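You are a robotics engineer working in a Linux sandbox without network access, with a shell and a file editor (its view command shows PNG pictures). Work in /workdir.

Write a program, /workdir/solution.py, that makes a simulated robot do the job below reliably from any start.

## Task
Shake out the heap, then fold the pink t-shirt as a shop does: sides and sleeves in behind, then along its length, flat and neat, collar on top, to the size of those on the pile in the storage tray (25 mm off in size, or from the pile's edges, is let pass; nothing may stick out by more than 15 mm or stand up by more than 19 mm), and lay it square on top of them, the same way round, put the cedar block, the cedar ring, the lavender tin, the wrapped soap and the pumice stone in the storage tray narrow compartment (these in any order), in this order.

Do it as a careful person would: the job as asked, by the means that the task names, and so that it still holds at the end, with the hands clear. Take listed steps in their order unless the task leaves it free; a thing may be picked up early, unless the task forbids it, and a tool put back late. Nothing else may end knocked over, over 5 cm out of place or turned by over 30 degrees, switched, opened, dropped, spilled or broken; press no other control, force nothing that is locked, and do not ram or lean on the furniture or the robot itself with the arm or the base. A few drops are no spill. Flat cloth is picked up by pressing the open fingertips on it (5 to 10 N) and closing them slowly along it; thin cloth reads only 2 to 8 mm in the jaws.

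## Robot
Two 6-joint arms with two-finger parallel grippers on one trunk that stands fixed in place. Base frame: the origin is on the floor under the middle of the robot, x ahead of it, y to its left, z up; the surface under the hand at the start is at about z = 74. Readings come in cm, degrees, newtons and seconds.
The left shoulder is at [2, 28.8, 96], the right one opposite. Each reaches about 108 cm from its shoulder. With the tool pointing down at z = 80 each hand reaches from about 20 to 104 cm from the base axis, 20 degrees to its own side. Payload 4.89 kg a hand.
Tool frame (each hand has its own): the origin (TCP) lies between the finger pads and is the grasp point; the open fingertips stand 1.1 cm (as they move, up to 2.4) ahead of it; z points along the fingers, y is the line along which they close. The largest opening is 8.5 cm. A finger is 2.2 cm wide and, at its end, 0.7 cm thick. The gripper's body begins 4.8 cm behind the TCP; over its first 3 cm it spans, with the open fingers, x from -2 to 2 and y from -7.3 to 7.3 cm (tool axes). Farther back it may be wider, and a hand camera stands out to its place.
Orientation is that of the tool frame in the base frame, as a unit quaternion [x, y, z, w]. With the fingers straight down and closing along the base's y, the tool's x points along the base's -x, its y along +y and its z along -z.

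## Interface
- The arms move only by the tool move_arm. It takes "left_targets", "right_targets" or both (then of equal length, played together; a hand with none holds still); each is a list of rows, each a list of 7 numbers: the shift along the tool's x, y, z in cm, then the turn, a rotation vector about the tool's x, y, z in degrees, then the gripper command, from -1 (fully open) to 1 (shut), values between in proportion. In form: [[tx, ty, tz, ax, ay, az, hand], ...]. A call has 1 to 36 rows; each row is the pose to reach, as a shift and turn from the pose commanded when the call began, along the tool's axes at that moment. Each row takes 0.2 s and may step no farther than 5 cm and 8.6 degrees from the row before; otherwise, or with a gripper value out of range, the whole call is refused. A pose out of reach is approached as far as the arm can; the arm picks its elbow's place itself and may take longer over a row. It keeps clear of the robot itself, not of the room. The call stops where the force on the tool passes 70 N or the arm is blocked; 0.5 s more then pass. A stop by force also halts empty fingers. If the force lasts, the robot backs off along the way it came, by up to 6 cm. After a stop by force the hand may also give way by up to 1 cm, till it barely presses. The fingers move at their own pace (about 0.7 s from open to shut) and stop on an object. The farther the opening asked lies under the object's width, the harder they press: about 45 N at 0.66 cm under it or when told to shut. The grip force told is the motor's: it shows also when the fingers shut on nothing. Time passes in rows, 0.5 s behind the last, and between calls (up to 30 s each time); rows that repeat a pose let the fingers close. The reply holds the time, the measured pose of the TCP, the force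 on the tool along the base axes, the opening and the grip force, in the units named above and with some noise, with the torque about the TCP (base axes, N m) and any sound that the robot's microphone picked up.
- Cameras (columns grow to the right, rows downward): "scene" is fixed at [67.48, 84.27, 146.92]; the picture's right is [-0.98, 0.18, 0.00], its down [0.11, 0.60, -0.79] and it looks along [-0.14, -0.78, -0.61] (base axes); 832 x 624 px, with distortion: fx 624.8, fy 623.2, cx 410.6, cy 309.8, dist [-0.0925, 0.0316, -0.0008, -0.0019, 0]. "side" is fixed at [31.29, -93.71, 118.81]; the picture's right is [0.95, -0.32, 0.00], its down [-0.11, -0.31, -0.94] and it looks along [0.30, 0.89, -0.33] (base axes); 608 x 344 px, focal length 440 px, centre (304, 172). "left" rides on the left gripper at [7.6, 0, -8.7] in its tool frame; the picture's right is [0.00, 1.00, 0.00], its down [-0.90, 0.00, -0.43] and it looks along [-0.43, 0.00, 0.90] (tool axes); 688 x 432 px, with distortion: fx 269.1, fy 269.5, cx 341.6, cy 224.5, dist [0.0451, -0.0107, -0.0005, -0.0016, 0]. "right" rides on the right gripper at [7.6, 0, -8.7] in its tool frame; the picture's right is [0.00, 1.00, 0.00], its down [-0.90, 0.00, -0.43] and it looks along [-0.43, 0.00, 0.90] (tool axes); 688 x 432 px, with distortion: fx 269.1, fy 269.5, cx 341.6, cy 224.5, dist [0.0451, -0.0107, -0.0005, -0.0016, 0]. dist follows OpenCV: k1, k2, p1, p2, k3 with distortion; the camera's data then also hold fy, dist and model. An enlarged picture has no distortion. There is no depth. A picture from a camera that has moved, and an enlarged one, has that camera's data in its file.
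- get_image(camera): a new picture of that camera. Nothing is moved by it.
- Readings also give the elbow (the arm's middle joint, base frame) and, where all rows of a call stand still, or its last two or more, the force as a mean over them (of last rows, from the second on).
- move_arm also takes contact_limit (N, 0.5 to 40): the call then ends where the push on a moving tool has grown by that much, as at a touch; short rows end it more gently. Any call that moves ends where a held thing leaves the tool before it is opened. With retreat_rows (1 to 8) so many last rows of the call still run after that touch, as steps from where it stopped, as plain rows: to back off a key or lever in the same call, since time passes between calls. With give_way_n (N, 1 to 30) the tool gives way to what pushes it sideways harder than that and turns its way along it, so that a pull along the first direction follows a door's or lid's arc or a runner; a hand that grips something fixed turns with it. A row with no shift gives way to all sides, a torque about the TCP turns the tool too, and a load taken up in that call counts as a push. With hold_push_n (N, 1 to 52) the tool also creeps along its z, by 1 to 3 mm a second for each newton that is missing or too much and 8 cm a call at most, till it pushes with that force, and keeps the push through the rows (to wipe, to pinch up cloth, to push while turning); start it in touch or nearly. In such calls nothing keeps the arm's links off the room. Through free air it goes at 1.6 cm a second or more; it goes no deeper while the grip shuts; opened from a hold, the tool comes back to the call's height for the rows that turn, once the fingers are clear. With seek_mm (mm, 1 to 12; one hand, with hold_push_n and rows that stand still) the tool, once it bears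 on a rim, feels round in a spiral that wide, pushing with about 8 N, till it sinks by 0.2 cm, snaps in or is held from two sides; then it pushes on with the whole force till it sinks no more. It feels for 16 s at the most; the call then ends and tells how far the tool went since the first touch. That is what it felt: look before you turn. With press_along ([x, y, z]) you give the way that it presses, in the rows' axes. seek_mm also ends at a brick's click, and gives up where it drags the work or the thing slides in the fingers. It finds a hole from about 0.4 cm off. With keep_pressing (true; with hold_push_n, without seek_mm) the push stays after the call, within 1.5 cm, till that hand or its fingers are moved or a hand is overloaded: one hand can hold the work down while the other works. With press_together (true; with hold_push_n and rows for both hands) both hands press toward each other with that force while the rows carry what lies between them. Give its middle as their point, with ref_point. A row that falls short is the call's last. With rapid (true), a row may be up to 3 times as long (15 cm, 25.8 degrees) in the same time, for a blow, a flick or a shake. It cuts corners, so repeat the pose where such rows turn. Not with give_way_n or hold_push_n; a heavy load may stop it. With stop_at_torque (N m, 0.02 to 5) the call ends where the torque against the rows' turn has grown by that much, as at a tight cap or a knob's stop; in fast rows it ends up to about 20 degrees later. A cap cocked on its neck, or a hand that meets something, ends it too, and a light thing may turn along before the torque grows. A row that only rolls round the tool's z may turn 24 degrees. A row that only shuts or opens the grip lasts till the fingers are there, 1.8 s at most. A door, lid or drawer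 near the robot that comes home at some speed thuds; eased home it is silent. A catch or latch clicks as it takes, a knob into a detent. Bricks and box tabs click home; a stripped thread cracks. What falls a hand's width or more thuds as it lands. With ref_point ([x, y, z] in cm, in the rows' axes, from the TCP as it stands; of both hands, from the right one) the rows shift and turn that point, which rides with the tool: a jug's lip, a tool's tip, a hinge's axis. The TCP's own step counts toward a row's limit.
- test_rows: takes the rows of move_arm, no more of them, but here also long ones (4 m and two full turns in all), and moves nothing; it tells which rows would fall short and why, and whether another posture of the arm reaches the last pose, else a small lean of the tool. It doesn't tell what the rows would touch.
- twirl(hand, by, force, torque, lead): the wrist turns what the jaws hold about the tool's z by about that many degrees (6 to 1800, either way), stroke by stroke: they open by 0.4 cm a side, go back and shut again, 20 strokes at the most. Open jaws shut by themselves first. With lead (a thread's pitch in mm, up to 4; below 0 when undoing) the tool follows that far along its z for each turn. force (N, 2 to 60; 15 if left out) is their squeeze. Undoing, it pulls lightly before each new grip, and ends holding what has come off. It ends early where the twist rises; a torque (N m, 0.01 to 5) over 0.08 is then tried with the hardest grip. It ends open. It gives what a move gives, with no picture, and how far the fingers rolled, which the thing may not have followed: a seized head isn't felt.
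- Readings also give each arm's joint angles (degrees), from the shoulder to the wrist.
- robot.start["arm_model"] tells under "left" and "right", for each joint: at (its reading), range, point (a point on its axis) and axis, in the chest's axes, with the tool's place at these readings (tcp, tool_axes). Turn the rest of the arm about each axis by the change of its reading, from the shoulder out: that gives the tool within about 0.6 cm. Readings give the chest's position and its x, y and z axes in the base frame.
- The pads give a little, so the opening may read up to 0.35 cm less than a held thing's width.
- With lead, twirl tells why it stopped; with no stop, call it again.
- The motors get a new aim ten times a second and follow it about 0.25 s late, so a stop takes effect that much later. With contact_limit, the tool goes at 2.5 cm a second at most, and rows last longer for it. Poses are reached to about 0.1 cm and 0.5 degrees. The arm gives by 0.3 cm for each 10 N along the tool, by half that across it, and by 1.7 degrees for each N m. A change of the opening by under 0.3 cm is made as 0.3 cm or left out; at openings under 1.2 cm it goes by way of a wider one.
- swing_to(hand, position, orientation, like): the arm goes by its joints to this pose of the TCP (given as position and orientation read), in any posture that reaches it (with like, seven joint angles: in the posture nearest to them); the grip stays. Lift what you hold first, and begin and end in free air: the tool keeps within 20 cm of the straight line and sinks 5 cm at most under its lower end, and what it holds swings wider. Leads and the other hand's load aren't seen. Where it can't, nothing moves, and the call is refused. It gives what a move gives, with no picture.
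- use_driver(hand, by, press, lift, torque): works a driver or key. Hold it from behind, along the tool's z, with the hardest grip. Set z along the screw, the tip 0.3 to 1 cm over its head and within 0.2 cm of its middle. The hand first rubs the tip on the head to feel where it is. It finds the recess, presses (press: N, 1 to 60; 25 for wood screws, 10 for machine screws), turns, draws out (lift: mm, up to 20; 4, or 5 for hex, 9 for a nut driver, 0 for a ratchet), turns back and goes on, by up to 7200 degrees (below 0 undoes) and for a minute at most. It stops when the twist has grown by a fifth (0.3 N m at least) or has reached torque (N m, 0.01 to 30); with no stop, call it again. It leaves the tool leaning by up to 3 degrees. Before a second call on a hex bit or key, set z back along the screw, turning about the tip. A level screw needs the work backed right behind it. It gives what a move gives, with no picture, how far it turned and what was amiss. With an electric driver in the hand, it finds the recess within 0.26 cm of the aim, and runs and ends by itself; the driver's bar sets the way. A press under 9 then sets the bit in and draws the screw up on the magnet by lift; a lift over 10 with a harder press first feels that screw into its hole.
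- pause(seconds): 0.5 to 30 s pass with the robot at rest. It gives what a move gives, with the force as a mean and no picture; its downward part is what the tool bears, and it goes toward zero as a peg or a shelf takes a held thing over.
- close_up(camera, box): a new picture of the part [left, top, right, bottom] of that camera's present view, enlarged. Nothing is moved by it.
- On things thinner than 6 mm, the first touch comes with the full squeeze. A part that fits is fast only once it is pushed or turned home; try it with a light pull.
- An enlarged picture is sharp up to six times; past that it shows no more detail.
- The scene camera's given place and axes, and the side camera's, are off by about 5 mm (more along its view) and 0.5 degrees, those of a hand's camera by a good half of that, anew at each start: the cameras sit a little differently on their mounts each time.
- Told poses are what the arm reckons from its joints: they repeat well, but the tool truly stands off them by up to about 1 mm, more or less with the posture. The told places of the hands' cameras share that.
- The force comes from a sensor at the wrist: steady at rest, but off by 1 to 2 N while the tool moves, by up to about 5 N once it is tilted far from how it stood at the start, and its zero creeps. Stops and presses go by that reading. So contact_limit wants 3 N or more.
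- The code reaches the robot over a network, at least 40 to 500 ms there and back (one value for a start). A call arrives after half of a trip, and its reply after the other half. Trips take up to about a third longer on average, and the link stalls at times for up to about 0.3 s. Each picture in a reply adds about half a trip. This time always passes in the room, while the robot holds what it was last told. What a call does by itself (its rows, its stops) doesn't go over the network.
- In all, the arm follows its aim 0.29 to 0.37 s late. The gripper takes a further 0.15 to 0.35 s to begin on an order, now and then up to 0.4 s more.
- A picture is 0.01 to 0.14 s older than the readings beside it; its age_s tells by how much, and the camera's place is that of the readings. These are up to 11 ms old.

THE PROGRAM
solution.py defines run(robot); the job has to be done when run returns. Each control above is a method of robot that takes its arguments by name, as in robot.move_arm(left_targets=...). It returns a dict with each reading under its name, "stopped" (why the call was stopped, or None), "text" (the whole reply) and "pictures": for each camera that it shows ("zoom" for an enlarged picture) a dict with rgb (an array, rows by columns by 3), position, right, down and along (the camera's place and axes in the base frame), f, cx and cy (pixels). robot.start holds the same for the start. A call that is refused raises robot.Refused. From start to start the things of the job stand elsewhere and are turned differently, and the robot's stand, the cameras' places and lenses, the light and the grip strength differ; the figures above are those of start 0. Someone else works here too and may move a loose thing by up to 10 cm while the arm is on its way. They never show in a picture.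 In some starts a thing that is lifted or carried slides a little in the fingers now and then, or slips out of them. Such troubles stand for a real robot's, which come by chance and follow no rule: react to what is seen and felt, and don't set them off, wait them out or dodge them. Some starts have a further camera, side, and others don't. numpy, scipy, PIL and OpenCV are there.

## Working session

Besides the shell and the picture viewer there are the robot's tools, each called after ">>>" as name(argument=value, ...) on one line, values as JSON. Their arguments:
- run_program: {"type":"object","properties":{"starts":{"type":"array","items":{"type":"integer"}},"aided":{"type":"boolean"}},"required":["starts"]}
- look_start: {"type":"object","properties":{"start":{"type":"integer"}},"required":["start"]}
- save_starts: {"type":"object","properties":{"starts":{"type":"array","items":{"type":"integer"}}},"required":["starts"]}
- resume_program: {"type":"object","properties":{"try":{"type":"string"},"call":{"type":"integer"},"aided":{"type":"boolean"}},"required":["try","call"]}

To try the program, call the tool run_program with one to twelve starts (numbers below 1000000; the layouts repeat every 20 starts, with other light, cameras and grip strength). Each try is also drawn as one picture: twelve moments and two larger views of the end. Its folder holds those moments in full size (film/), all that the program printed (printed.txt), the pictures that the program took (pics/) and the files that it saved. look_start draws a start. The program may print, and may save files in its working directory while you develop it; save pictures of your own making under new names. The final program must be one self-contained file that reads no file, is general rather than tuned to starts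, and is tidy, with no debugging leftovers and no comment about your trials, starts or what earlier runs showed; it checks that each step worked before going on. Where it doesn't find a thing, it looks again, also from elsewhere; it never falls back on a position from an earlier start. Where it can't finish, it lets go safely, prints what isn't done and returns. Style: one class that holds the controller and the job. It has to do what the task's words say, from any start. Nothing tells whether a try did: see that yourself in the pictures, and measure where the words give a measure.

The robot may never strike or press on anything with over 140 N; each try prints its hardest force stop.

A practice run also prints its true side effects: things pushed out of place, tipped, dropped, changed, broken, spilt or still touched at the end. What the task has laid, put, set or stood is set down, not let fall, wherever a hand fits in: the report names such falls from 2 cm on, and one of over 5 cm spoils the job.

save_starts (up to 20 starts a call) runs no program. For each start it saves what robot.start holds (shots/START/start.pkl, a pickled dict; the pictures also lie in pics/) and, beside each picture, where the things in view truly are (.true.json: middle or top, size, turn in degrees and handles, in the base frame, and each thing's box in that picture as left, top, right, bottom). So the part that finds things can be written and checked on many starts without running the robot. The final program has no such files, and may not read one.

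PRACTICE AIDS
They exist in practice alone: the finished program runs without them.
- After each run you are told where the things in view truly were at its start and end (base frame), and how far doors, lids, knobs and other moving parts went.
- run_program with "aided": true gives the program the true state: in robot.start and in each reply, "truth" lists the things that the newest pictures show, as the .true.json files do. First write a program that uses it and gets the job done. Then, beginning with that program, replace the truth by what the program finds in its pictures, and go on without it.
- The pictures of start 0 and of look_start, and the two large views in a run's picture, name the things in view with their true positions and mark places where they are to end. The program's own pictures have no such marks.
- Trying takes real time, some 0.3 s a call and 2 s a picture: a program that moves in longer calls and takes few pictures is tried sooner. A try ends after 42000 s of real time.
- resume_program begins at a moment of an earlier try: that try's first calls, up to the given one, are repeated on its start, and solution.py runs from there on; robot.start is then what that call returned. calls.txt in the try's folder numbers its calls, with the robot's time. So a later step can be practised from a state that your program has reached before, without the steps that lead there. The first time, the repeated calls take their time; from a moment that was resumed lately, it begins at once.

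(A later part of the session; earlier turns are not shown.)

```bash
cd /workdir; sed -n 420,900p dev/main.py
```

```text
        if np.sum(along > along.max() - 2) > 2 * np.sum(along < along.min() + 2):
            raise RuntimeError("the pile's collar, its narrow end, faces the robot: the arms cannot lay a shirt so")

    def read_survey(self, pictures, points):
        tops = self.patches(self.coloured(self.tones(pictures, points, TABLE), "wood"), smooth=5, close=1)
        if not tops:
            return False
        top = points[tops[0]]
        self.near, self.far = np.percentile(top[top[:, 1] > 0, 0], [0.3, 99.7])
        self.left_edge = np.percentile(top[:, 1], 99.9)
        over_table = (points[..., 0] > self.near) & (points[..., 0] < self.far) & (points[..., 1] < self.left_edge)
        for patch in self.patches(self.coloured(self.tones(pictures, points, PILE_TOP), "pink") & over_table):
            place, size = self.box_around(points[patch])
            if 800 < size.prod() < 1500 and patch.sum() * 0.25 > 0.83 * size.prod():
                self.pile = place
                break
        else:
            return False
        beside_tray = over_table & (points[..., 1] > self.pile[1] + 38)
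        pale = self.patches(self.coloured(self.tones(pictures, points, TUB_RIM), "pale") & beside_tray, smooth=15)
        if pale and pale[0].sum() * 0.25 > 0.5 * np.prod(TUB_SIZE):
            self.tub = np.array([*points[pale[0]].mean(0), 90.0])
        return True

    def top_shirt(self, picture, points, z):
        """The mask of the uppermost shirt in the tray, without the pink shadows round it."""
        tones = self.tones([picture], points, z)
        inner = self.within(self.pile, (20, 16), points) & self.coloured(tones, "pink")
        if not inner.any():
            return None
        red, _, light = np.median(tones[inner], 0)
        same = (tones[..., 2] > light - 0.6) & self.coloured(tones, "pinkish")
        same &= (tones[..., 0] > 0.65 * red) | ((tones[..., 2] > light) & (tones[..., 0] > 0.35 * red))
        return next((patch for patch in self.patches(same) if patch[inner].mean() > 0.8), None)

    def find_tray(self):
        """Measure the pile and the tray from above; gives the points of the pile's top."""
        for height in (56, 62, 50):
            self.travel(right=self.camera_over("right", self.pile[:2] + [0, 2], height, back=9.5))
            picture = self.photo("right")
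            points = self.grid(self.pile[0] + np.array([-36, 36]), self.pile[1] + np.array([-32, 40]), 0.2)
            top = self.top_shirt(picture, points, PILE_TOP - 1)
            if top is None:
                continue
            self.pile, self.pile_size = self.measure_fold(self.pile, points[top])
            tones = self.tones([picture], points, TRAY_RIM)
            guess = np.array([*self.to_world(self.pile, (0, 4.3)), self.pile[2]])
            not_wood = self.coloured(tones, "pale") | self.within(guess, TRAY_SIZE, points, -3.5)
            rim = self.outline(self.corners(TRAY_SIZE))
            tray, misses = self.fit(self.patches(not_wood, smooth=1)[0], points, rim, guess, 4, 4)
            if np.mean(np.abs(misses) < 0.8) > 0.5 and abs(picture["position"][:2] - self.pile[:2]).max() < 6:
                self.tray = tray
                return points[top]
        raise RuntimeError("the storage tray is not found")

    def find_tub(self):
        for height in (50, 58, 44):
            self.travel(left=self.camera_over("left", (min(self.tub[0] - 6, 70.0), self.tub[1]), height, 0.0, back=5))
            if self.read_tub(self.photo("left")):
                return
        raise RuntimeError("the clothes tub is not found")

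    def read_tub(self, picture):
        """Fit the outline that the tub's rim and foot make together, where it stands out against the table."""
        eye = picture["position"]
        shrink = (eye[2] - TUB_RIM) / (eye[2] - TABLE)

        def on_table(spots, margin):
            x, y = np.moveaxis(eye[:2] + (spots - eye[:2]) / shrink, -1, 0)
            seen = self.project(picture, spots, TUB_RIM)[2]
            return seen & (x < self.far - margin) & (y < self.left_edge - margin) & (y > self.tray_edge + 2 + margin)

        points = self.grid(self.tub[0] + np.array([-34, 34]), self.tub[1] + np.array([-34, 34]))
        pale = self.coloured(self.tones([picture], points, TUB_RIM), "pale") & on_table(points, -1.0)
        for patch in self.patches(pale, smooth=15)[:1]:
            fits = []
            for yaw in range(0, 180, 30):
                tub = np.array([*points[patch].mean(0), yaw])
                for shift, turn in ((6, 16), (1.5, 4)):
                    rim = self.to_world(tub, self.corners(TUB_SIZE))
                    both = self.to_local(tub, np.vstack([rim, eye[:2] + (rim - eye[:2]) * shrink]))
                    hull = cv2.convexHull(both.astype("f4"))[:, 0]
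                    marks = self.outline([*hull, hull[0]])
                    marks = marks[on_table(self.to_world(tub, marks[:, :2]), 0.5)]
                    if len(marks) == 0:
                        return False
                    tub, misses = self.fit(patch, points, marks, tub, shift, turn)
                fits.append((np.sum(np.abs(misses) < 0.7) - np.sum(np.abs(misses) > 0.7), *tub))
            self.tub = np.array(max(fits)[1:])
            return max(fits)[0] > 25
        return False

    def move_tub(self, goal):
        """Carry the tub to a place by the middle of a long side of its rim, just clear of the table."""
        rim = (TUB_SIZE[0] / 2 - 0.2, 0.0)
        for _ in range(4):
            self.find_tub()
            if np.linalg.norm(self.tub[:2] - goal[:2]) < 2.0 and abs(self.wrap(self.tub[2] - goal[2], 180)) < 6:
                return
            start = np.array([*self.tub[:2], self.wrap(self.tub[2], 180, 125)])
            end = np.array([*goal[:2], self.wrap(goal[2], 180, 125)])
            inner, outer = sorted((start, end), key=lambda place: place[0])
            round_heap = np.array([max(inner[0], outer[0] - 8), inner[1], outer[2]])

            def at(place, z):
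                return self.pose("left", self.to_world(place, rim), z, place[2] - 90, level=True)

            grasp = TUB_RIM - 5.0
            self.move({"left": at(start, TUB_RIM + 6), "open": {"left": 5.0}, "pace": SWIFT},
                      {"left": at(start, TUB_RIM + 1)})
            try:
                self.move({"left": at(start, grasp)}, contact_limit=12)
                self.move({"open": {"left": SHUT}})
                self.holding.add("left")
                self.move({"left": at(start, grasp + 2.5), "pace": 1.0},
                          *({"left": at(place, grasp + 2.5), "pace": 2.5} for place in (round_heap, end)),
                          {"left": at(end, grasp + 0.1), "pace": 0.6})
                self.tub = end
            except RuntimeError as trouble:
                print("moving the tub:", trouble)
            self.holding.clear()
            self.move({"open": {"left": 5.0}}, {"left": self.raised("left", 14), "pace": 3.0}, may_stop=True)
        raise RuntimeError("the clothes tub could not be moved")

    def clear_tub(self):
        """Stand the tub along the far edge of the table, out of the way of the shirt and its sleeves."""
        if self.tub is not None:
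            self.find_tub()
            self.tub_home = self.tub.copy()
            self.move_tub(np.array([self.far - TUB_SIZE[0] / 2 - 0.5, self.middle - 14, 180.0]))

    def return_tub(self):
        """Stand the tub where it stood, unless the shirt lies there."""
        if self.tub_home is None:
            return
        if "the t-shirt" in self.undone:
            mask, points, _ = self.view_cloth()
            if self.within(self.tub_home, TUB_SIZE, points[mask], 2.0).any():
                raise RuntimeError("the shirt lies where the clothes tub stood")
        self.travel(right=self.rest("right"))
        self.move_tub(self.tub_home)

    # ---------------------------------------------------------------- handling cloth

    def cloth_in(self, pictures, z=TABLE + 0.4):
        """The shirt's mask over the free table, and the grid that it lies on."""
        points = self.grid((self.near - 8, self.far), (self.tray_edge - 14, self.left_edge + 8))
        tones = self.tones(pictures, points, z)
        free = (points[..., 0] > self.near + 0.5) & (points[..., 1] < self.left_edge - 0.5)
        free &= ~self.within(self.tray, TRAY_SIZE, points, 2.0)
        if self.tub is not None:
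            free &= ~self.within(self.tub, TUB_SIZE, points, 7.0)
        pink = self.coloured(tones, "pink") & ~self.within(self.pile, self.pile_size, points, 4.0)
        for patch in self.patches(pink | (self.coloured(tones, "pinkish") & free), smooth=5):
            if pink[patch].mean() > 0.3 and patch.sum() > 500:
                return patch, points
        return None, points

    def view_cloth(self):
        """Look down on the free table with both hands; gives the shirt's mask, its grid and the pictures."""
        for x, height in ((self.near + 30, 54), (self.near + 22, 60), (self.near + 40, 50)):
            self.travel(**{hand: self.camera_over(hand, (x, self.middle + 27 * SIDE[hand]), height) for hand in SIDE})
            pictures = {hand: self.photo(hand) for hand in SIDE}
            mask, points = self.cloth_in(pictures.values())
            if mask is not None:
                return mask, points, pictures
        raise RuntimeError("the shirt is not found on the table")

    def has_room(self, points):
        """Which points lie where a hand can press on the table."""
        room = (points[..., 0] > self.near + 3) & (points[..., 1] < self.left_edge - 2)
        room &= ~self.within(self.tray, TRAY_SIZE, points, 4.0)
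        return room if self.tub is None else room & ~self.within(self.tub, TUB_SIZE, points, 6.5)

    def inset(self, mask, points, spot, margin=2.2):
        """The point nearest to spot that lies well on the cloth, with room for a hand."""
        good = self.has_room(points) & (cv2.distanceTransform(mask.astype("u1"), cv2.DIST_L2, 5) * 0.25 > margin)
        if not good.any():
            raise RuntimeError("there is no room to pinch the shirt")
        return points[good][np.linalg.norm(points[good] - spot, axis=1).argmin()]

    def touch(self, hand, xy, yaw, z=TABLE):
        return self.pose(hand, xy, z, yaw, level=True)

    def pinch(self, poses, opening, thickness=0.1, shut=None):
        """Press the open fingertips on the cloth and shut them along it, until each hand has this much of it.

        With shut, the hands go on to those poses while the fingers close."""
        def above(height, where=poses):
            return {hand: self.pose(hand, where[hand][:2], where[hand][2] + height, where[hand][3], where[hand][4:],
                                    level=True) for hand in hands}

        def gape(width):
            return {"open": dict.fromkeys(hands, width)}

        hands = list(poses)
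        self.move({**above(11), **gape(opening), "pace": SWIFT}, above(2.5),
                  {**above(0.5 - self.drawn_in(opening)), "pace": 1.0})
        for wider in (max(opening, 7.0), max(opening, 8.0), None):
            self.move({"rows": 3}, {**above(0.6, shut or poses), **gape(1.2 + thickness), "rows": 10}, hold_push_n=9)
            self.move(gape(SHUT))
            self.holding |= {hand for hand in hands if self.width(hand) >= 0.1}
            hands = [hand for hand in hands if self.width(hand) < thickness]
            if not hands or not wider:
                break
            self.holding -= set(hands)
            self.move({**gape(3.0), **above(1.0, shut or poses)}, {**above(3.5, shut or poses), **gape(wider)},
                      {**above(3.0), "rows": 4}, {**above(0.5 - self.drawn_in(wider)), "pace": 1.0})
        if not self.holding.issuperset(hands):
            raise RuntimeError("the fingers did not catch the cloth")

    def pinch_line(self, hem, shoulder):
        """Pinch both layers at a spot on the hem and one on a shoulder, across the line between them."""
        turn = self.bearing(shoulder - hem) - 90
        self.pinch({hand: self.touch(hand, spot, INWARD[hand] + turn)
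                    for hand, spot in (("left", shoulder), ("right", hem))}, 6.0, TWO_LAYERS)

    def pinch_edge(self, at, opening, thickness, outside=0.7):
        """Hold the cloth down with one finger of each hand, and sweep its edge up against that with the other.

        at(depth, lean) gives the poses so far inside the edge, leaning inward. Gives how deep the grip is."""
        tilt, depth = np.degrees(thickness / opening), opening - outside
        self.pinch(at(depth - opening / 2, 0.8 * tilt), opening, max(TWO_LAYERS, 0.62 * thickness),
                   at(depth - 0.5, 2 * tilt))
        return depth

    def release(self, hands, opening=4.0):
        """Open the fingers and draw them back off the cloth."""
        self.holding -= set(hands)
        back = {hand: self.shifted(self.now(hand), -5 * self.axes(self.now(hand))[:, 2]) for hand in hands}
        legs = [{hand: self.pose(hand, pose[:2], max(pose[2], least), pose[3], pose[4:] * (1, lean))
                 for hand, pose in back.items()} for least, lean in ((TABLE, 0.6), (TABLE + 18, 0.0))]
        self.move({"open": dict.fromkeys(hands, opening)}, {**legs[0], "pace": 2.5}, legs[1])

    def let_go(self):
        """After a trouble: set down what is still held, over the free table, and lift the hands."""
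        held = [hand for hand in SIDE if self.opening[hand] == SHUT and self.width(hand) >= 0.1]
        self.holding.clear()
        legs = [{"open": {hand: max(self.opening[hand], 4.0) for hand in SIDE if hand not in held}},
                {hand: self.raised(hand, max(0.0, TABLE + 25 - self.now(hand)[2])) for hand in SIDE}]
        for height in (60, 10) if held else ():
            spots = {hand: (self.near + 28, self.middle + 16 * SIDE[hand] * (len(held) - 1)) for hand in held}
            legs.append({hand: self.pose(hand, spots[hand], TABLE + height) if hand in held else self.rest(hand)
                         for hand in SIDE})
        self.move(*legs, may_stop=True)
        if held:
            self.move({"open": dict.fromkeys(held, OPEN)}, {hand: self.raised(hand, 15) for hand in held},
                      may_stop=True)

    def shake(self, poses):
        """Legs that shake what hangs from these poses."""
        low = {hand: self.shifted(pose, (0, 0, -9)) for hand, pose in poses.items()}
        return [{**pose, "pace": 10.0} for pose in (low, poses, low, poses)] + [{"rows": 2}]

    @staticmethod
    def tip_of(cloth, remoteness):
        """The spot to pinch just inside the most remote tip of the cloth, and the way that this tip points."""
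        tip = cloth[remoteness > remoteness.max() - 0.4].mean(0)
        way = tip - cloth[np.linalg.norm(cloth - tip, axis=1) < 7].mean(0)
        way /= max(np.linalg.norm(way), 1e-6)
        return tip - 2.5 * way, way

    # ---------------------------------------------------------------- shaking out

    def grab_heap(self, centre):
        """Take the top fold of the heap; gives the hand that has it."""
        hand = "right" if centre[1] < 28 else "left"
        pictures = []
        for side in (-4.5, 4.5):
            self.travel(**{hand: self.camera_over(hand, centre + [side, 3 * SIDE[hand]], 48, back=9.5),
                           OTHER[hand]: self.rest(OTHER[hand])})
            pictures.append(self.photo(hand))
        top, height = self.heap_top(pictures, centre)
        if height < TABLE + 5.5:
            self.pinch({hand: self.touch(hand, top, INWARD[hand], max(TABLE, height - 1.5))}, 6.0)
            return hand
        self.move({hand: self.pose(hand, top, height + 4), "open": {hand: 5.0}, "pace": SWIFT},
                  {hand: self.pose(hand, top, height - 4.5), "pace": 3.0}, {"open": {hand: SHUT}})
        self.holding.add(hand)
        return hand

    def grab_tip(self, mask, points):
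        """Take the tip that lies farthest from the middle of a spread shirt; gives the hand that has it."""
        cloth = points[mask]
        spot, way = self.tip_of(cloth, np.linalg.norm(cloth - cloth.mean(0), axis=1))
        hand = "left" if spot[1] > self.middle - 10 else "right"
        self.travel(**{OTHER[hand]: self.rest(OTHER[hand])})
        self.pinch_tip(hand, self.inset(mask, points, spot, 1.2), way)
        return hand

    def pinch_tip(self, hand, spot, way):
        yaw = INWARD[hand] + np.clip(self.wrap(self.bearing(way) - INWARD[hand], 180), -65, 65)
        self.pinch({hand: self.touch(hand, spot, yaw)}, 6.0)

    def heap_top(self, pictures, centre):
        points = self.grid(centre[0] + np.array([-14, 14]), centre[1] + np.array([-14, 14]))
        heights, scores = self.relief(pictures, points, np.arange(TABLE, TABLE + 20, 0.5), 6)
        sure = (scores > 0.6) & ~self.within(self.pile, self.pile_size, points, 2.0)
        cloth = np.all([self.coloured(self.tones([picture], points, heights), "pinkish") for picture in pictures], 0)
        if self.tub is not None:
            cloth &= ~self.within(self.tub, TUB_SIZE, points, 2.0)
        heights = cv2.medianBlur((4 * (heights - TABLE) * (sure & cloth)).astype("u1"), 15) / 4
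        merit = cv2.GaussianBlur(heights + 3.0 * cloth, (0, 0), 8)
        best = np.unravel_index(merit.argmax(), merit.shape)
        if not cloth[best]:
            raise RuntimeError("the top of the heap is not found")
        return points[best], TABLE + heights[best]

    def take_lowest(self, hand, bunched=False):
        """Let the shirt hang from a hand, drag its lowest tip out on the table, and pinch that with the other.

        Bunched, as it comes out of the heap, it hangs shorter and is shaken first."""
        other = OTHER[hand]
        if hand == "left":
            start, way = np.array([max(self.near + 22, 44), self.tray_edge + 9]), self.heading(90)
        else:
            start = np.array([max(self.near + 9, 32), min(self.middle + 6, 26)])
            way = self.heading(self.bearing([self.near + 50, self.tray_edge - 8] - start))
        if other in self.holding:
            self.holding.remove(other)
            back = self.now(other)[:2] + 0.25 * (self.now(hand) - self.now(other))[:2]
            self.move({hand: self.raised(hand, 10), other: self.pose(other, back, TABLE + 28), "pace": 6.0},
                      {hand: self.raised(hand, 20), "open": {other: OPEN}, "rows": 3})
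        for top, low, length in [(64, 15, 52), (50, 6, 50)] if bunched else [(78, 44, 63), (72, 24, 60)]:
            high, end = {hand: self.pose(hand, start, TABLE + top)}, start + length * way
            self.move({hand: self.raised(hand, 18), other: self.rest(other), "pace": SWIFT}, {**high, "pace": 7.0},
                      *(self.shake(high) if bunched else [{"rows": 3}]))
            self.move({hand: self.pose(hand, start + 0.45 * length * way, TABLE + low + 7), "pace": 6.0},
                      {hand: self.pose(hand, end, TABLE + low), "pace": 5.0,
                       other: self.camera_over(other, end - 44 * way, 48, self.bearing(way))}, {})
            mask, points = self.cloth_in([self.photo(other)])
            cloth = points[mask] if mask is not None else np.empty((0, 2))
            cloth = cloth[(end - cloth) @ way > 16]
            if np.sum(self.has_room(cloth)) > 400:
                spot, way = self.tip_of(cloth, np.linalg.norm(cloth - end, axis=1))
                self.pinch_tip(other, self.inset(mask, points, spot, 1.2), way)
                return other
        raise RuntimeError("the shirt did not trail out on the table")

    def apart(self, x, span, height, lean=0.0, y=None, yaws=INWARD):
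        """Poses this far apart along y, by default such that the shirt just clears the tray."""
        y = max(self.middle - 1, self.tray_edge + 35.5) if y is None else y
        return {hand: self.pose(hand, (x, y + span / 2 * SIDE[hand]), TABLE + height, yaws[hand], (lean, 0.0))
                for hand in SIDE}

    def stretch(self, most):
        """Draw the hands apart until the cloth between them is taut; gives how far apart to carry it."""
        self.move({**{hand: self.shifted(self.now(hand), (0, most / 2 * SIDE[hand], 0)) for hand in SIDE},
                   "pace": 0.5}, contact_limit=3.5, may_stop=True)
        return self.now("left")[1] - self.now("right")[1] - 1.0

    def lay_diagonal(self):
        """Hold the shirt out between a hem corner and the opposite sleeve, and lay it down away from the robot."""
        start, end = max(self.near - 1, 21), max(self.near + 52, 72)
        self.move({hand: self.raised(hand, 8) for hand in SIDE}, {**self.apart(start + 12, 60, 52), "pace": 6.0})
        span = min(self.stretch(16), self.left_edge - self.tray_edge - 7)

        def at(x, height):
            return self.apart(x, span, height, y=self.middle + 1)

        self.move(at(start + 12, 58), *self.shake(at(start + 12, 58)), at(start, 48), at(start + 3, 40),
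                  at(end - 6, 6), {**at(end, 1.5), "pace": 3.0})
        self.release(SIDE)

    def shoulder_spots(self, place, mask, points):
        """Where to pinch the shoulders; where the far sleeve is folded back, at that fold, to take it only once."""
        spots = {hand: (self.shoulder_line(16.5) - 2.0, -16.5 * SIDE[hand]) for hand in SIDE}
        upper = self.to_local(place, points[mask])
        upper = upper[upper[:, 0] > 46]
        if upper[:, 1].min() > -29:
            spots["left"] = self.tip_of(upper, -upper[:, 1])[0]
        return {hand: self.inset(mask, points, self.to_world(place, spots[hand]), 1.5) for hand in SIDE}

    def shake_by_shoulders(self, spots):
        """Shake the shirt by its shoulders and lay its hem down; then the right hand takes the far hem corner."""
        across = spots["left"] - spots["right"]
        half, slant, most_yaw = np.linalg.norm(across) / 2, 25.0, {"left": 105.0, "right": 155.0}
        start = np.array([*(spots["right"] + across / 2), self.wrap(self.bearing(across), 360, 90)])
        end = np.array([self.near + 26.0, self.tray_edge + 10.0, slant])
        splay = {"left": 8.0, "right": -12.0} if start[2] < 75 else dict.fromkeys(SIDE, 0.0)  # keeps the arms apart

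        def grip(hand):
            yaw = min(start[2] - 10 * SIDE[hand], most_yaw[hand])
            return self.pose(hand, spots[hand], TABLE, yaw, splay[hand] * self.heading(yaw), level=True)

        def at(centre, height, ahead=0.0, lean=0.0):
            centre = centre + [*ahead * self.heading(slant + 77), 0]
            return {hand: self.pose(hand, self.to_world(centre, ((half + 0.3) * SIDE[hand], 0)), TABLE + height,
                                    min(centre[2], most_yaw[hand]), lean * splay[hand] * self.heading(centre[2]))
                    for hand in SIDE}

        self.pinch({hand: grip(hand) for hand in SIDE}, 5.2)
        self.move({**{hand: self.raised(hand, 16) for hand in SIDE}, "pace": 5.0},
                  *({**at(start + (end - start) * part, 16 + 60 * np.sqrt(part), lean=1 - part), "pace": SWIFT}
                    for part in np.linspace(0.1, 1, 10)), *self.shake(at(end, 76)), {"rows": 2})
        self.move(at(end, 63, 3), at(end, 52, 15), at(end, 37, 31), {"rows": 1})
        self.holding.remove("right")
        corner = self.to_world(end, (HEM_CORNER[1], 3))
        clear = self.shifted(self.now("right"), (0, -10, 12))
        self.move({"open": {"right": OPEN}}, {"right": clear, "left": at(end, 30, 38)["left"]},
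                  {"right": self.camera_over("right", corner - [4, 8], 48), "pace": SWIFT}, {})
        mask, points = self.cloth_in([self.photo("right")])
        if mask is None:
            raise RuntimeError("the hem is not found")
        spot, _ = self.tip_of(points[mask], points[mask] @ self.heading(slant - 45))
        if np.linalg.norm(spot - corner) > 18:
            raise RuntimeError("the hem did not hang free")
        spot = self.inset(mask, points, spot + self.heading(slant + 135))
        self.pinch({"right": self.touch("right", spot, slant + 90)}, 6.0, TWO_LAYERS)

    def lay_flat(self, left_yaw=INWARD["left"]):
        """Let the shirt hang from one side, held at hem and shoulder, and lay it down toward the robot."""
        end, span = max(self.near + 5, 26), 50.0

        def at(x, height, slack=0.0):
            return self.apart(end + x, span - slack, height, yaws={**INWARD, "left": left_yaw})

        self.move({**{hand: self.raised(hand, 20) for hand in SIDE}, "pace": 6.0}, {**at(48, 68), "pace": 6.0},
                  {"rows": 2})
        span = self.stretch(15)
        self.move(at(48, 68, 4), *self.shake(at(48, 68, 4)), at(57, 64), {"rows": 2}, at(52, 47), at(29, 26),
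                  at(6, 6), {**at(0, 1.5), "pace": 3.0})
        self.release(SIDE)

    @staticmethod
    def shoulder_line(across):
        return np.interp(across, (COLLAR[-1][1], SHOULDER[1]), (COLLAR[-1][0], SHOULDER[0]))

    def collar_to(self, across):
        """The outline from the nape to this far out on a shoulder, and the same leading in on the other side."""
        half = COLLAR + [(self.shoulder_line(across), across)]
        return half, [(along, -out) for along, out in half[:0:-1]]

    def fit_part(self, mask, points, line, side, anchor, guess, shift, turn):
        """Fit a part of the shirt's outline, mirrored where side is -1, whose point anchor lies near guess.

        Gives the place of the shirt as this part tells it (the middle of its hem), and the mean miss."""
        line = (np.array(line) - anchor) * (1, side)
        place, misses = self.fit(mask, points, self.outline(line[::side]), np.array(guess), shift, turn)
        place[:2] = self.to_world(place, np.multiply(anchor, (-1, -side)))
        return place, np.minimum(np.abs(misses), 3).mean()

    def fit_collar(self, mask, points, nape, yaw):
        half, other_half = self.collar_to(12.0)
        return self.fit_part(mask, points, other_half + half, 1, NAPE, (*nape, yaw), 7.5, 16)

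    def match_diagonal(self, mask, points):
        """If the shirt lies folded on its diagonal with both shoulders free: its place as they tell it."""
        cloth, line = points[mask], self.collar_to(18.0)[1] + COLLAR + SLEEVE
        fits = [self.fit_part(mask, points, line, side, SHOULDER,
                              (np.percentile(cloth[:, 0], 1), cloth[:, 1].mean(), 135.0 * side), 18, 28)
                for side in (1, -1)]
        place, miss = min(fits, key=lambda fit: fit[1])
        if miss > 0.68 or mask.sum() / 16 < 1600:
            return None
        return self.fit_collar(mask, points, self.to_world(place, NAPE), place[2])[0]

    def match_spread(self, mask, points):
        """Places of a shirt whose hem is toward the tray, as its whole far side and as its collar tell it, or None."""
        cloth, line = points[mask], self.collar_to(13.0)[1] + COLLAR + SLEEVE + SIDE_AND_HEM
        nape, area = cloth[cloth[:, 1] > cloth[:, 1].max() - 3].mean(0), mask.sum() / 16
        whole, miss = self.fit_part(mask, points, line, -1, NAPE, (*nape, 90.0), 9, 16)
        flat = miss < 1.0 and area > 2400
        collar, miss = self.fit_collar(mask, points, *((self.to_world(whole, NAPE), whole[2]) if flat else (nape, 92)))
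        if flat:
            return whole, collar if miss < 0.3 else whole
        return None, collar if miss < 0.28 and area > 2300 else None

    def far_line(self, mask, points, whole, collar, across):
        """The spots on the hem and on the shoulder at this distance from the centre line, on the far side."""
        def along(place):
            local = self.to_local(place, points[mask])
            return local[np.abs(local[:, 1] + 13.0) < 0.5, 0]

        slope = self.shoulder_line(13.0) - self.shoulder_line(across)
        shoulder = self.to_world(collar, (along(collar).max(initial=NAPE[0] - 8) - slope - 2.6, -across))
        if whole is None:
            hem = self.tip_of(points[mask], points[mask] @ self.heading(collar[2] - 135))[0]
        else:
            hem = self.to_world(whole, (along(whole).min(initial=8) + 2.6, -across))
        return self.inset(mask, points, hem), self.inset(mask, points, shoulder)
```

```bash
cd /workdir; sed -n 900,1378p dev/main.py
```

```text
        return self.inset(mask, points, hem), self.inset(mask, points, shoulder)

    def neckband(self, picture, place, z, along, across):
        """How plainly both edges of the deep front neckband show, and where, near the nape of a shirt at place."""
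        rings = self.grid((-1.2, 3.5), (-1.0, 5.4), 0.1)
        arcs = (rings[..., :1] + (7.7, 6.5)) * np.moveaxis(self.heading(180 + 10 * rings[..., 1]), 0, -1)
        scores = []
        for shift in self.grid(along, across, 0.4).reshape(-1, 2):
            light = self.tones([picture], self.to_world(place, arcs + shift + (NAPE[0] + 1.4, 0)), z)[..., 2]
            sectors = cv2.resize(np.nan_to_num(light), (4, len(light)), interpolation=cv2.INTER_AREA)
            dips = (sectors[:-14] + sectors[14:]) / 2 - sectors[7:-7]
            scores.append((np.sort([*dips[3:8].max(0), *dips[25:31].max(0)])[1], *shift))
        return max(scores)

    def face_up(self, picture, *places):
        return max(self.neckband(picture, place, TABLE + 0.4, (-1.6, 1.7), (-1.6, 1.7))[0] for place in places) > 0.036

    def shake_out(self):
        """Bring the shirt to lie flat and face up, its hem toward the tray; gives the ends of its far fold line."""
        turns = 0
        while self.readings["clock"] < PATIENCE:
            mask, points, pictures = self.view_cloth()
            whole, collar = self.match_spread(mask, points)
            if whole is not None and self.face_up(pictures["left"], whole, collar):
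                return self.far_line(mask, points, whole, collar, (self.size[1] + LOOP) / 2)
            side = None if collar is None else self.far_line(mask, points, whole, collar, 20.5)
            if side and turns < 4 and 52 < np.linalg.norm(side[0] - side[1]) < 66:
                turns += 1
                self.pinch_line(*side)
                self.lay_flat()
            elif (place := self.match_diagonal(mask, points)) is not None:
                self.shake_by_shoulders(self.shoulder_spots(place, mask, points))
                self.lay_flat(left_yaw=0.0)
            else:
                turns = 0
                if mask.sum() / 16 < 800:
                    self.unravel(self.take_lowest(self.grab_heap(points[mask].mean(0)), bunched=True))
                else:
                    self.unravel(self.grab_tip(mask, points))
        raise RuntimeError("the shirt does not come to lie flat")

    def unravel(self, hand):
        """From a hold on any tip, get to two tips that lie opposite, and lay the shirt out between them."""
        self.take_lowest(self.take_lowest(hand))
        self.lay_diagonal()

    # ---------------------------------------------------------------- folding

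    def fold_first_side(self, hem, shoulder):
        """Let the shirt hang from its far fold line, and lay it down toward the robot: face down, the flap on top."""
        end, slack = self.near + 9.5, np.linalg.norm(hem - shoulder)

        def at(x, height, lean=0.0, span=slack + 3.2):
            return self.apart(end + x, span, height, lean)

        self.pinch_line(hem, shoulder)
        self.move({**{hand: self.raised(hand, 22) for hand in SIDE}, "pace": 6.0},
                  {**at(46, 56, 0, slack), "pace": 6.0}, {**at(50, 53), "pace": 2.5}, {"rows": 2})
        self.move({**at(45, 47), "pace": 3.0}, at(38, 35), at(8, 7.5, 20), {**at(3, 3, 20), "pace": 2.0},
                  {**at(0, 1.2, 20), "pace": GENTLE}, at(0, 1.2, 20, slack))
        self.release(SIDE, 3.0)

    def fold_second_side(self, place, mask, points):
        """Carry the far hem corner and the far sleeve over onto the back, to leave a strip as wide as the pile."""
        stations, edges = self.long_edges(place, points[mask])
        slope, offset = np.polyfit(stations, edges[1], 1)
        if np.abs(edges[1] - offset - slope * stations).max() > 2:
            raise RuntimeError("the first side did not fold in cleanly")
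        fold = np.array([*self.to_world(place, (0, offset - self.size[1])), place[2] + np.degrees(slope)])
        out, local = self.heading(fold[2] - 90), self.to_local(fold, points[mask])
        hem = local[np.abs(local[:, 1] + 3) < 1, 0].min()
        corner = local[np.abs(local[:, 0] - hem - 2.6) < 0.5, 1].min()
        tip = self.to_world(fold, (hem + SLEEVE[2][0], self.size[1] / 2 - SLEEVE[2][1]))
        by_sleeve, miss = self.fit_part(mask, points, SLEEVE, -1, SLEEVE[2], (*tip, fold[2]), 6, 16)
        if miss > 1.0 or not 4 < -corner < 15:
            raise RuntimeError("the second side does not lie flat")
        rims = {"left": self.to_world(by_sleeve, (53.3, -33.8)), "right": self.to_world(fold, (hem + 2.4, corner))}
        yaws = {hand: INWARD[hand] + self.bearing(out) for hand in SIDE}
        depth = self.pinch_edge(lambda inside, lean: {
            hand: self.pose(hand, rims[hand] - out * inside, TABLE + 0.1, yaws[hand], -out * lean, level=True)
            for hand in SIDE}, 4.6, TWO_LAYERS)

        def at(part, rise, lean, pull=0.7):
            """Poses at this part of each hand's own way from the fold line, and this part of it in height."""
            poses = {}
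            for hand, rim in rims.items():
                flap = (rim - fold[:2]) @ out - depth
                spot = rim - out * (depth + flap * (1 - part) + LOOP * min(part, 0)) + (0, pull * SIDE[hand])
                poses[hand] = self.pose(hand, spot, TABLE + 1.5 + flap * rise, yaws[hand], out * lean)
            return poses

        self.move({**at(0.7, 0.4, 0), "pace": 2.5}, {**at(0.0, 0.7, 15), "pace": 2.5},
                  {**at(-0.7, 0.3, 30), "pace": 2.5}, {**at(-1.0, 0.0, 35), "pace": GENTLE}, at(-1.0, 0.0, 35, 0.0))
        self.release(SIDE, 3.0)
        cuff = self.to_world(by_sleeve, np.multiply(SLEEVE[2:], (1, -1)))
        self.smooth_cuff(*(cuff - np.outer(2 * (cuff - fold[:2]) @ out - LOOP, out)))

    def smooth_cuff(self, tip, corner):
        """Stroke down the folded-in sleeve with open fingers, to roll out the cuff that the grip has curled back."""
        yaw, opening = self.bearing(corner - tip) - 90, 7.0

        def at(beyond, height):
            spot, z = 0.55 * tip + 0.45 * corner + beyond * self.heading(yaw), TABLE + height - self.drawn_in(opening)
            return {"left": self.pose("left", spot, z, self.wrap(yaw, 180, -90), 25 * self.heading(yaw), level=True)}

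        self.move({**at(-10, 9), "open": {"left": opening}, "pace": SWIFT}, {**at(-9, 1.9), "pace": 2.5},
                  {**at(-4, 1.8), "pace": GENTLE}, {**at(1.5, 1.6), "pace": GENTLE}, at(2, 12))

    def abreast(self, place, along, half, z, lean=0.0, level=False):
        """Poses side by side, this far along from a place, with the jaws along it and the fingers leaning that way."""
        centre, across = self.to_world(place, (along, 0)), self.heading(place[2] - 90)
        x, y = centre + across * half
        aside = np.clip(0.9 * (-y - 20) + 1.5 * (38 - x) + 0.25 * max(lean * across[1] * -1, 0), 0, 28)
        apart = {"left": (-aside - 12 * across[0], -aside / 3), "right": (0, 0)}  # keeps the arms off each other
        return {hand: self.pose(hand, centre + across * half * SIDE[hand], z, place[2] - 90,
                                lean * self.heading(place[2]) + apart[hand], level) for hand in SIDE}

    def end_of(self, place, cloth, end):
        """The place of the middle of a folded shirt's hem (end -1) or shoulder line (1), and half a grip's span."""
        local = self.to_local(place, cloth) * (end, 1)
        across = local[np.abs(local[:, 0].max() - 9 - local[:, 0]) < 1.5, 1]
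        middle, half = (across.min() + across.max()) / 2, np.ptp(across) / 2 - 3.2
        edge = local[np.abs(np.abs(local[:, 1] - middle) - half) < 0.5, 0].max()
        return np.array([*self.to_world(place, (end * edge, middle)), place[2]]), half

    def measure_folded(self, guess, length):
        """Look at the folded shirt; gives its place, its size, its mask and its grid."""
        mask, points, _ = self.view_cloth()
        place, size = self.measure_fold(guess, points[mask])
        _, edges = self.long_edges(place, points[mask])
        if np.abs(edges[1] - edges[-1] - self.size[1]).max() > 6 or abs(size[0] - length) > 6:
            raise RuntimeError("the shirt did not fold to the pile's size")
        return place, size, mask, points

    def fold_hem(self, strip, size, mask, points):
        """Draw the strip to where both hands reach its collar end, and carry its hem over onto the shoulders."""
        hem, half = self.end_of(strip, points[mask], -1)
        top, _ = self.end_of(strip, points[mask], 1)
        top[:2] = self.to_world(top, (size[0] / 2 - self.to_local(strip, top)[0], 0))
        nape = self.to_world(top, (NAPE[0] - COLLAR[2][0], 0))
        before = self.to_world(self.fit_collar(mask, points, nape, strip[2])[0], NAPE)
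        depth = self.pinch_edge(lambda inside, lean: self.abreast(hem, inside, half, TABLE + 0.2, lean, True),
                                5.0, 0.45)
        flap = size[0] - self.size[0] - depth
        drag = max(top[1] - max(self.near + 9.0, self.tray_edge + self.size[0] + 3.5), 0.0)
        crease = np.array([*self.to_world(hem, (depth + flap - drag, 0)), strip[2]])
        half += 0.4
        self.move({**self.abreast(crease, drag - flap + 2.5, half, TABLE + 9), "pace": 2.5},
                  {**self.abreast(crease, 2.5 - flap, half, TABLE + 9), "pace": 3.0},
                  {**self.abreast(crease, -0.6 * flap, half, TABLE + 0.7 * flap), "pace": 3.0},
                  {**self.abreast(crease, -0.1 * flap, half, TABLE + 0.85 * flap), "pace": 3.0},
                  {**self.abreast(crease, 0.35 * flap, half, TABLE + 0.65 * flap), "pace": 3.0}, {"rows": 2})
        mask, points = self.cloth_in([self.photo("right")])
        after = before - drag * self.heading(strip[2])
        if mask is not None:
            collar, miss = self.fit_collar(mask, points, after, strip[2])
            after = self.to_world(collar, NAPE) if miss < 0.45 else after
        top[:2] += after - before
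        end = flap - self.size[0] - 1.5 * LOOP
        lean = np.interp(top[1] - self.near, (9, 14), (-25, -15))
        self.move({**self.abreast(top, end - 7, half, TABLE + 8, lean + 5), "pace": 3.0},
                  {**self.abreast(top, end - 2, half, TABLE + 3.5, lean), "pace": 2.0},
                  {**self.abreast(top, end, half, TABLE + 2.0, lean), "pace": GENTLE})
        self.release(SIDE, 3.0)

    def fold(self, hem, shoulder):
        """Fold the flat shirt, sides first; gives its place, its size, its mask and its grid."""
        place = np.array([self.near + 21, self.middle, 90.0])
        self.fold_first_side(hem, shoulder)
        self.fold_second_side(place, *self.view_cloth()[:2])
        self.fold_hem(*self.measure_folded(place, COLLAR[2][0] + 1))
        return self.measure_folded(place, self.size[0])

    # ---------------------------------------------------------------- the pile

    def lay_on_pile(self, bundle, size, mask, points):
        """Pick the folded shirt up by its shoulders and hem, and lay it on the pile face up, its fold first.

        Gives the place of its collar end, and half the span of the grip."""
        edge, half = self.end_of(bundle, points[mask], 1)
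        self.travel(**self.abreast(edge, -5, half, TABLE + 18))
        depth = self.pinch_edge(lambda inside, lean: self.abreast(edge, -inside, half, TABLE + 0.4, -lean, True),
                                OPEN, 0.8, outside=0.3)
        hang = self.to_local(bundle, edge)[0] - depth + size[0] / 2
        start = np.array([*self.to_world(edge, (-depth - 0.8 * hang, 0)), edge[2]])
        end = np.array([*self.to_world(self.pile, (0.4 - size[0] / 2, 0)), self.wrap(self.pile[2] + 180, 360, edge[2])])
        high, half = PILE_TOP + hang + 4, half + 0.3
        legs = [{**self.abreast(start, 0.6 * hang, half, TABLE + 0.4 * hang), "pace": 2.5},
                {**self.abreast(start, 0, half, high), "pace": 3.5}]
        for part in np.sin(np.linspace(0, np.pi / 2, 19)[1:]) ** 2:
            legs.append({**self.abreast(start + (end - start) * part, 0, half, high), "pace": 2 * SWIFT})
        self.move(*legs, {"rows": 3})
        legs = [{**self.abreast(end, 0, half, PILE_TOP + hang + 1), "pace": 2.0}]
        for part in np.linspace(0, 1, 15)[1:]:
            z = PILE_TOP + hang + 1 - (hang - 1) * part
            legs.append(self.abreast(end, -hang * part, half, z, 25 * part))
        self.move(*legs)
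        self.release(SIDE, 4.0)
        return np.array([*self.to_world(end, (-size[0], 0)), end[2]]), half

    def draw_taut(self, collar, pull, height=0.9):
        """Draw the slack out of the shirt's upper half with shut fingertips on its chest."""
        def at(behind, z):
            return self.abreast(collar, behind, 9.5, PILE_TOP + z)

        self.move({**at(16, 12), "open": dict.fromkeys(SIDE, SHUT)}, at(16, 4), {**at(16, height), "pace": 1.0}, {},
                  {**at(16 - pull, height), "pace": 0.7}, {}, {**at(16 - pull, 7), "pace": 2.5})

    def smooth_shoulders(self, collar, half, heights=(2.3, 2.0, 1.6)):
        """Stroke along both shoulders with shut fingers, to roll out what the grip has curled back."""
        def at(behind, z):
            return self.abreast(collar, behind, half, PILE_TOP + z, -30)

        self.move({**at(15, 8), "open": dict.fromkeys(SIDE, SHUT)}, {**at(13, heights[0]), "pace": 2.0},
                  {**at(8, heights[1]), "pace": GENTLE}, {**at(3, heights[2]), "pace": GENTLE},
                  {**at(-1, heights[2]), "pace": GENTLE}, at(-1, 12))

    def view_pile(self):
        """What lies on the pile: its points in the pile's own axes, and their heights above the pile."""
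        aside = self.pose("left", (48, self.middle - 15), TABLE + 25, self.now("left")[3])
        self.move({"left": aside, "right": self.raised("right", 6), "pace": SWIFT})
        pictures = []
        for side in (3.5, -3.5):
            self.travel(right=self.camera_over("right", self.pile[:2] + (side, side + 1), 58, back=9.5))
            pictures.append(self.photo("right"))
        return self.read_pile(pictures)

    def read_pile(self, pictures):
        local = self.grid((-26, 26), (-22, 22))
        points = self.to_world(self.pile, local)
        heights, scores = self.relief(pictures, points, np.arange(TABLE, PILE_TOP + 9, 0.25), 6)
        pink = np.all([self.coloured(self.tones([picture], points, heights), "pinkish") for picture in pictures], 0)
        heights = cv2.medianBlur((4 * (heights - TABLE) * (pink & (scores > 0.5))).astype("u1"), 7) / 4
        heights += TABLE - PILE_TOP
        on_top = next(iter(self.patches(heights > 0.4, smooth=7, close=7)), np.zeros_like(pink))
        return local[on_top], heights[on_top]

    def judge_pile(self, cloth, heights):
        """How far the laid shirt's shoulders fall short of the pile's, its worst other edge, and its highest hump."""
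        def reach(axis, end, stations):
            return np.array([(end * cloth[np.abs(cloth[:, 1 - axis] - station) < 0.5, axis]).max(initial=0.0)
                             for station in stations])

        if len(cloth) < 8 * self.size.prod():
            raise RuntimeError("the shirt has not come to lie on the pile")
        length, width = self.size / 2
        short = length - 2.4 - np.mean(reach(0, 1, (-10.5, 10.5)))
        edges = [reach(0, -1, (-9, 0, 9)) - length, *(reach(1, end, (-13, -4, 5)) - width for end in (1, -1))]
        inner = (np.abs(cloth) < (length - 2, width - 1.5)).all(1)
        return short, np.abs(edges).max(), np.percentile(heights[inner], 99.5) - np.median(heights)

    def neaten(self, collar, half):
        """Smooth the shirt on the pile until it lies flat; tells whether it is good enough to leave."""
        short = 2.5
        for _ in range(3):
            if short > 1.5:
                self.draw_taut(collar, min(short - 0.4, 2.5))
            self.smooth_shoulders(collar, half)
            short, askew, hump = self.judge_pile(*self.view_pile())
            if askew > 3.5 or (short < 2.0 and hump < 1.7):
                break
            self.travel(**self.abreast(collar, 16, half, PILE_TOP + 20))
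        return max(short, askew) < 3.5 and hump < 2.6

    def take_back(self):
        """If the shirt lies on the pile, lift it off and lay it out on the table again."""
        cloth, heights = self.view_pile()
        inner = (np.abs(cloth) < self.pile_size / 2 - 4).all(1)
        if inner.sum() > 1000:
            best = np.linalg.norm(cloth[inner] - cloth[inner].mean(0), axis=1).argmin()
            spot, z = self.to_world(self.pile, cloth[inner][best]), PILE_TOP + heights[inner][best] / 2
            self.travel(left=self.rest("left"))
            self.pinch({"right": self.touch("right", spot, INWARD["right"], z)}, 6.0)
            self.move({"right": self.raised("right", 30)})
            self.unravel(self.take_lowest("right", bunched=True))

    def do_shirt(self):
        """Shake out, fold and lay the shirt, starting afresh from however it lies after a step that went wrong."""
        carried = False
        for _ in range(8):
            try:
                if carried:
                    self.take_back()
                    carried = False
                folded = self.fold(*self.shake_out())
                self.find_tray()
                carried = True
                if self.neaten(*self.lay_on_pile(*folded)):
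                    self.undone.remove("the t-shirt")
                    return
                print("folding the shirt: it does not lie neatly on the pile")
            except (RuntimeError, ValueError) as trouble:
                print("folding the shirt:", trouble)
                self.let_go()
            if self.readings["clock"] > PATIENCE:
                break
        raise RuntimeError("the shirt could not be folded and laid on the pile")

    # ---------------------------------------------------------------- the small things

    @property
    def compartment(self):
        return np.array([*self.to_world(self.tray, (0, COMPARTMENT_OFFSET)), self.tray[2]])

    def beyond(self, name, place, points):
        """How far points lie outside a thing that stands at a place."""
        _, length, width, _ = THINGS[name]
        local = np.abs(self.to_local(place, points))
        if length == width:
            return np.linalg.norm(local, axis=-1) - length / 2
        return (local - (length / 2, width / 2)).max(-1)

    def spot_thing(self, name, picture, centre, reach):
        """The best match for a thing within reach of centre: its score, its place, and the level that it stands on."""
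        look, length, width, height = THINGS[name]
        cell = 0.12
        points = self.grid(centre[0] + np.array([-reach, reach]), centre[1] + np.array([-reach, reach]), cell)
        tones = self.tones([picture], points, BOARD_TOP + height)
        likeness = self.likeness(tones, look) * (points[..., 0] > self.near + 1) * (points[..., 0] < self.far)
        window = self.grid((-40, 41), (-40, 41), 1) * cell

        def match(yaw):
            beyond = self.beyond(name, np.array([0, 0, yaw]), window)
            top = np.clip(0.5 - beyond / cell, 0, 1) * (beyond > -RING_WALL if "ring" in name else 1)
            rest = np.clip(0.5 - (beyond - 0.8) / cell, 0, 1) - top
            scores = cv2.filter2D(likeness, -1, top / top.sum() - rest / rest.sum(), borderType=cv2.BORDER_CONSTANT)
            return scores.max(), *points[np.unravel_index(scores.argmax(), scores.shape)], yaw

        best = match(self.tray[2])
        if length != width:
            best = max(map(match, max(map(match, range(0, 180, 12)))[3] + np.arange(-7.5, 8, 1.5)))
        place = np.array(best[1:])
        around = np.abs(self.beyond(name, place, points) - 1.0) < 0.5
        if self.coloured(tones, "slate")[around].mean() > 0.3:
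            return best[0], place, BOARD_TOP
        return best[0], place, TRAY_FLOOR if self.within(self.tray, TRAY_SIZE, place[:2]) else TABLE

    def locate_things(self):
        """Look into the compartment, at the board and, if need be, round about; gives the places of the things seen."""
        board = self.to_world(self.tray, (TRAY_SIZE[0] / 2 + 12, 4))
        best = dict.fromkeys(THINGS, (0.0, None, None))
        for count, centre in enumerate((self.compartment[:2], board, board + [0, 20], board - [0, 18], self.tray[:2])):
            self.travel(right=self.camera_over("right", centre, 38, back=9.5))
            picture = self.photo("right")
            for name in THINGS:
                best[name] = max(best[name], self.spot_thing(name, picture, centre, 23), key=lambda match: match[0])
            places = {name: place for name, (score, place, _) in best.items() if score > LIKE and not any(
                other[0] > score and np.linalg.norm(other[1][:2] - place[:2]) < 1.5 for other in best.values())}
            if len(places) == len(THINGS) and (count or all(self.stowed(*thing) for thing in places.items())):
                break
        return places

    def stowed(self, name, place):
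        corners = self.to_world(place, self.corners(np.array(THINGS[name][1:3])))
        return self.within(self.compartment, COMPARTMENT_SIZE, corners, 0.8).all()

    def free_slot(self, name, others):
        """The first spot along the compartment that leaves room for the fingers, or else the roomiest; and its room."""
        length, width = THINGS[name][1:3]
        slots = np.arange(length - COMPARTMENT_SIZE[0], COMPARTMENT_SIZE[0] - length, 0.2) / 2
        room = (COMPARTMENT_SIZE[0] - length) / 2 - np.abs(slots)
        for other, place in others.items():
            corners = self.to_local(self.compartment, self.to_world(place, self.corners(np.array(THINGS[other][1:3]))))
            low, high = corners.min(0), corners.max(0)
            if max(low[1], -high[1]) < width / 2 + 0.5:
                room = np.minimum(room, np.maximum(low[0] - slots, slots - high[0]) - length / 2)
        best = np.minimum(room, FINGER_ROOM).argmax()
        return self.to_world(self.compartment, (slots[best], 0)), room[best]

    def choose_grip(self, name, place, others, room, failures):
        """The grip that keeps the fingers clearest: its yaw, its span, and its yaw in the compartment."""
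        _, length, width, _ = THINGS[name]
        lengthwise, crosswise = self.tray[2] + 90, self.tray[2]
        if length == width:
            grips = [(yaw, length, lengthwise if room > 1.4 else crosswise) for yaw in (90, 70, 110, 45, 20, 0, -25)]
        else:
            grips = [(place[2] + 90, length, lengthwise)] * int(room > 1.4) + [(place[2], width, crosswise)]

        def clearance(grip):
            finger = self.grid((-1.1, 1.2), (grip[1] / 2 + 0.9, grip[1] / 2 + 2.2), 0.55).reshape(-1, 2)
            fingers = self.to_world(np.array([*place[:2], grip[0]]), np.vstack([finger, -finger]))
            walls = [np.abs((np.abs(self.to_local(box, fingers)) - np.divide(size, 2)).max(-1)) - 0.3
                     for box, size in ((self.tray, TRAY_SIZE), (self.compartment, COMPARTMENT_SIZE))]
            return min(1.0, np.min(walls + [self.beyond(other, at, fingers) for other, at in others.items()]))

        grips.sort(key=clearance, reverse=True)
        yaw, span, final_yaw = grips[failures // 2 % len(grips)]
        return clearance((yaw, span)), self.wrap(yaw, 180, 45), span, final_yaw

    def carry_thing(self, name, others, rough, failures):
        """Look at a thing closely, take it, and set it down lengthwise in the compartment."""
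        self.travel(right=self.camera_over("right", rough[:2], 24, back=9.5))
        score, place, foot = self.spot_thing(name, self.photo("right"), rough, 12)
        if score < LIKE:
            raise RuntimeError("it is no longer where it was seen")
        goal, room = self.free_slot(name, others)
        _, yaw, span, final_yaw = self.choose_grip(name, place, others, room, failures)
        entry, clear = self.to_world(self.compartment, (COMPARTMENT_SIZE[0] / 2 + 7, 0)), TRAY_RIM + 1.6

        def at(xy, height, angle=final_yaw):
            return {"right": self.pose("right", xy, height + 0.5 - self.drawn_in(span), angle, level=True)}

        def carry(start, end):
            self.move({**at(start[0], clear, start[1]), "pace": GENTLE}, {**at(entry, clear), "pace": 3.5},
                      {**at(end[0], clear, end[1]), "pace": 3.5}, {})
            if self.readings["right_grip_force"] < 5:
                raise RuntimeError("it has slipped out of the fingers")

        def lower(xy, height, angle):
            self.move({**at(xy, height + 1.0, angle), "pace": 0.5}, {**at(xy, height - 0.1, angle), "pace": 0.15},
                      contact_limit=5, may_stop=True)
            return self.now("right")[2] - at(xy, height)["right"][2] < 1.3

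        self.move({**at(place, foot + 5, yaw), "open": {"right": span + 1.8}, "pace": SWIFT}, {})
        score, latest, _ = self.spot_thing(name, self.photo("right"), place, 8)
        if score > LIKE and np.linalg.norm(latest[:2] - place[:2]) > 1.5:
            raise RuntimeError("it has been moved")
        self.move({**at(place, foot, yaw), "pace": 0.5}, contact_limit=8)
        self.move({"open": {"right": span - 0.45}}, {"rows": 2})
        if not span - 0.41 < self.width("right") < span + 0.9 or self.readings["right_grip_force"] < 5:
            raise RuntimeError("the fingers did not get hold of it")
        carry((place, yaw), (goal, final_yaw))
        if not lower(goal, TRAY_FLOOR, final_yaw):
            carry((goal, final_yaw), (place, yaw))
            lower(place, foot, yaw)
            raise RuntimeError("something is in its way in the compartment")
        self.move({"open": {"right": span + 0.7}}, {**at(goal, clear + 3), "pace": GENTLE})

    def do_things(self):
        """Carry one thing after another, the freest first, until all are seen to lie in the compartment."""
        self.travel(left=self.rest("left"))
        self.find_tray()
        failures = dict.fromkeys(THINGS, 0)
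        for _ in range(20):
            places = self.locate_things()
            outside = [name for name in places if not self.stowed(name, places[name])]
            self.undone = [f"the {name}" for name in THINGS if name in outside or name not in places]
            if not outside:
                break

            def others(name):
                return {other: place for other, place in places.items() if other != name}

            def difficulty(name):
                return failures[name] - self.choose_grip(name, places[name], others(name), FINGER_ROOM, 0)[0]

            name = min(outside, key=difficulty)
            try:
                self.carry_thing(name, others(name), places[name], failures[name])
            except RuntimeError as trouble:
                print(f"putting the {name} away:", trouble)
                failures[name] += 1
                self.move({"open": {"right": min(self.opening["right"] + 1.2, OPEN)}},
                          {"right": self.raised("right", 8), "pace": GENTLE}, may_stop=True)

    # ---------------------------------------------------------------- the job

    def do_job(self):
        self.survey()
        self.clear_tub()
        self.do_shirt()
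        self.do_things()

    def withdraw(self):
        if self.tray is not None:
            self.travel(**{hand: self.rest(hand) for hand in SIDE})

    def run(self):
        for part in (self.do_job, self.return_tub, self.withdraw):
            try:
                part()
            except (RuntimeError, ValueError, self.robot.Refused) as trouble:
                print("stopped:", trouble)
                self.let_go()
        print("not done: " + ", ".join(self.undone) if self.undone else "the job is done")


def run(robot):
    ShirtJob(robot).run()
```

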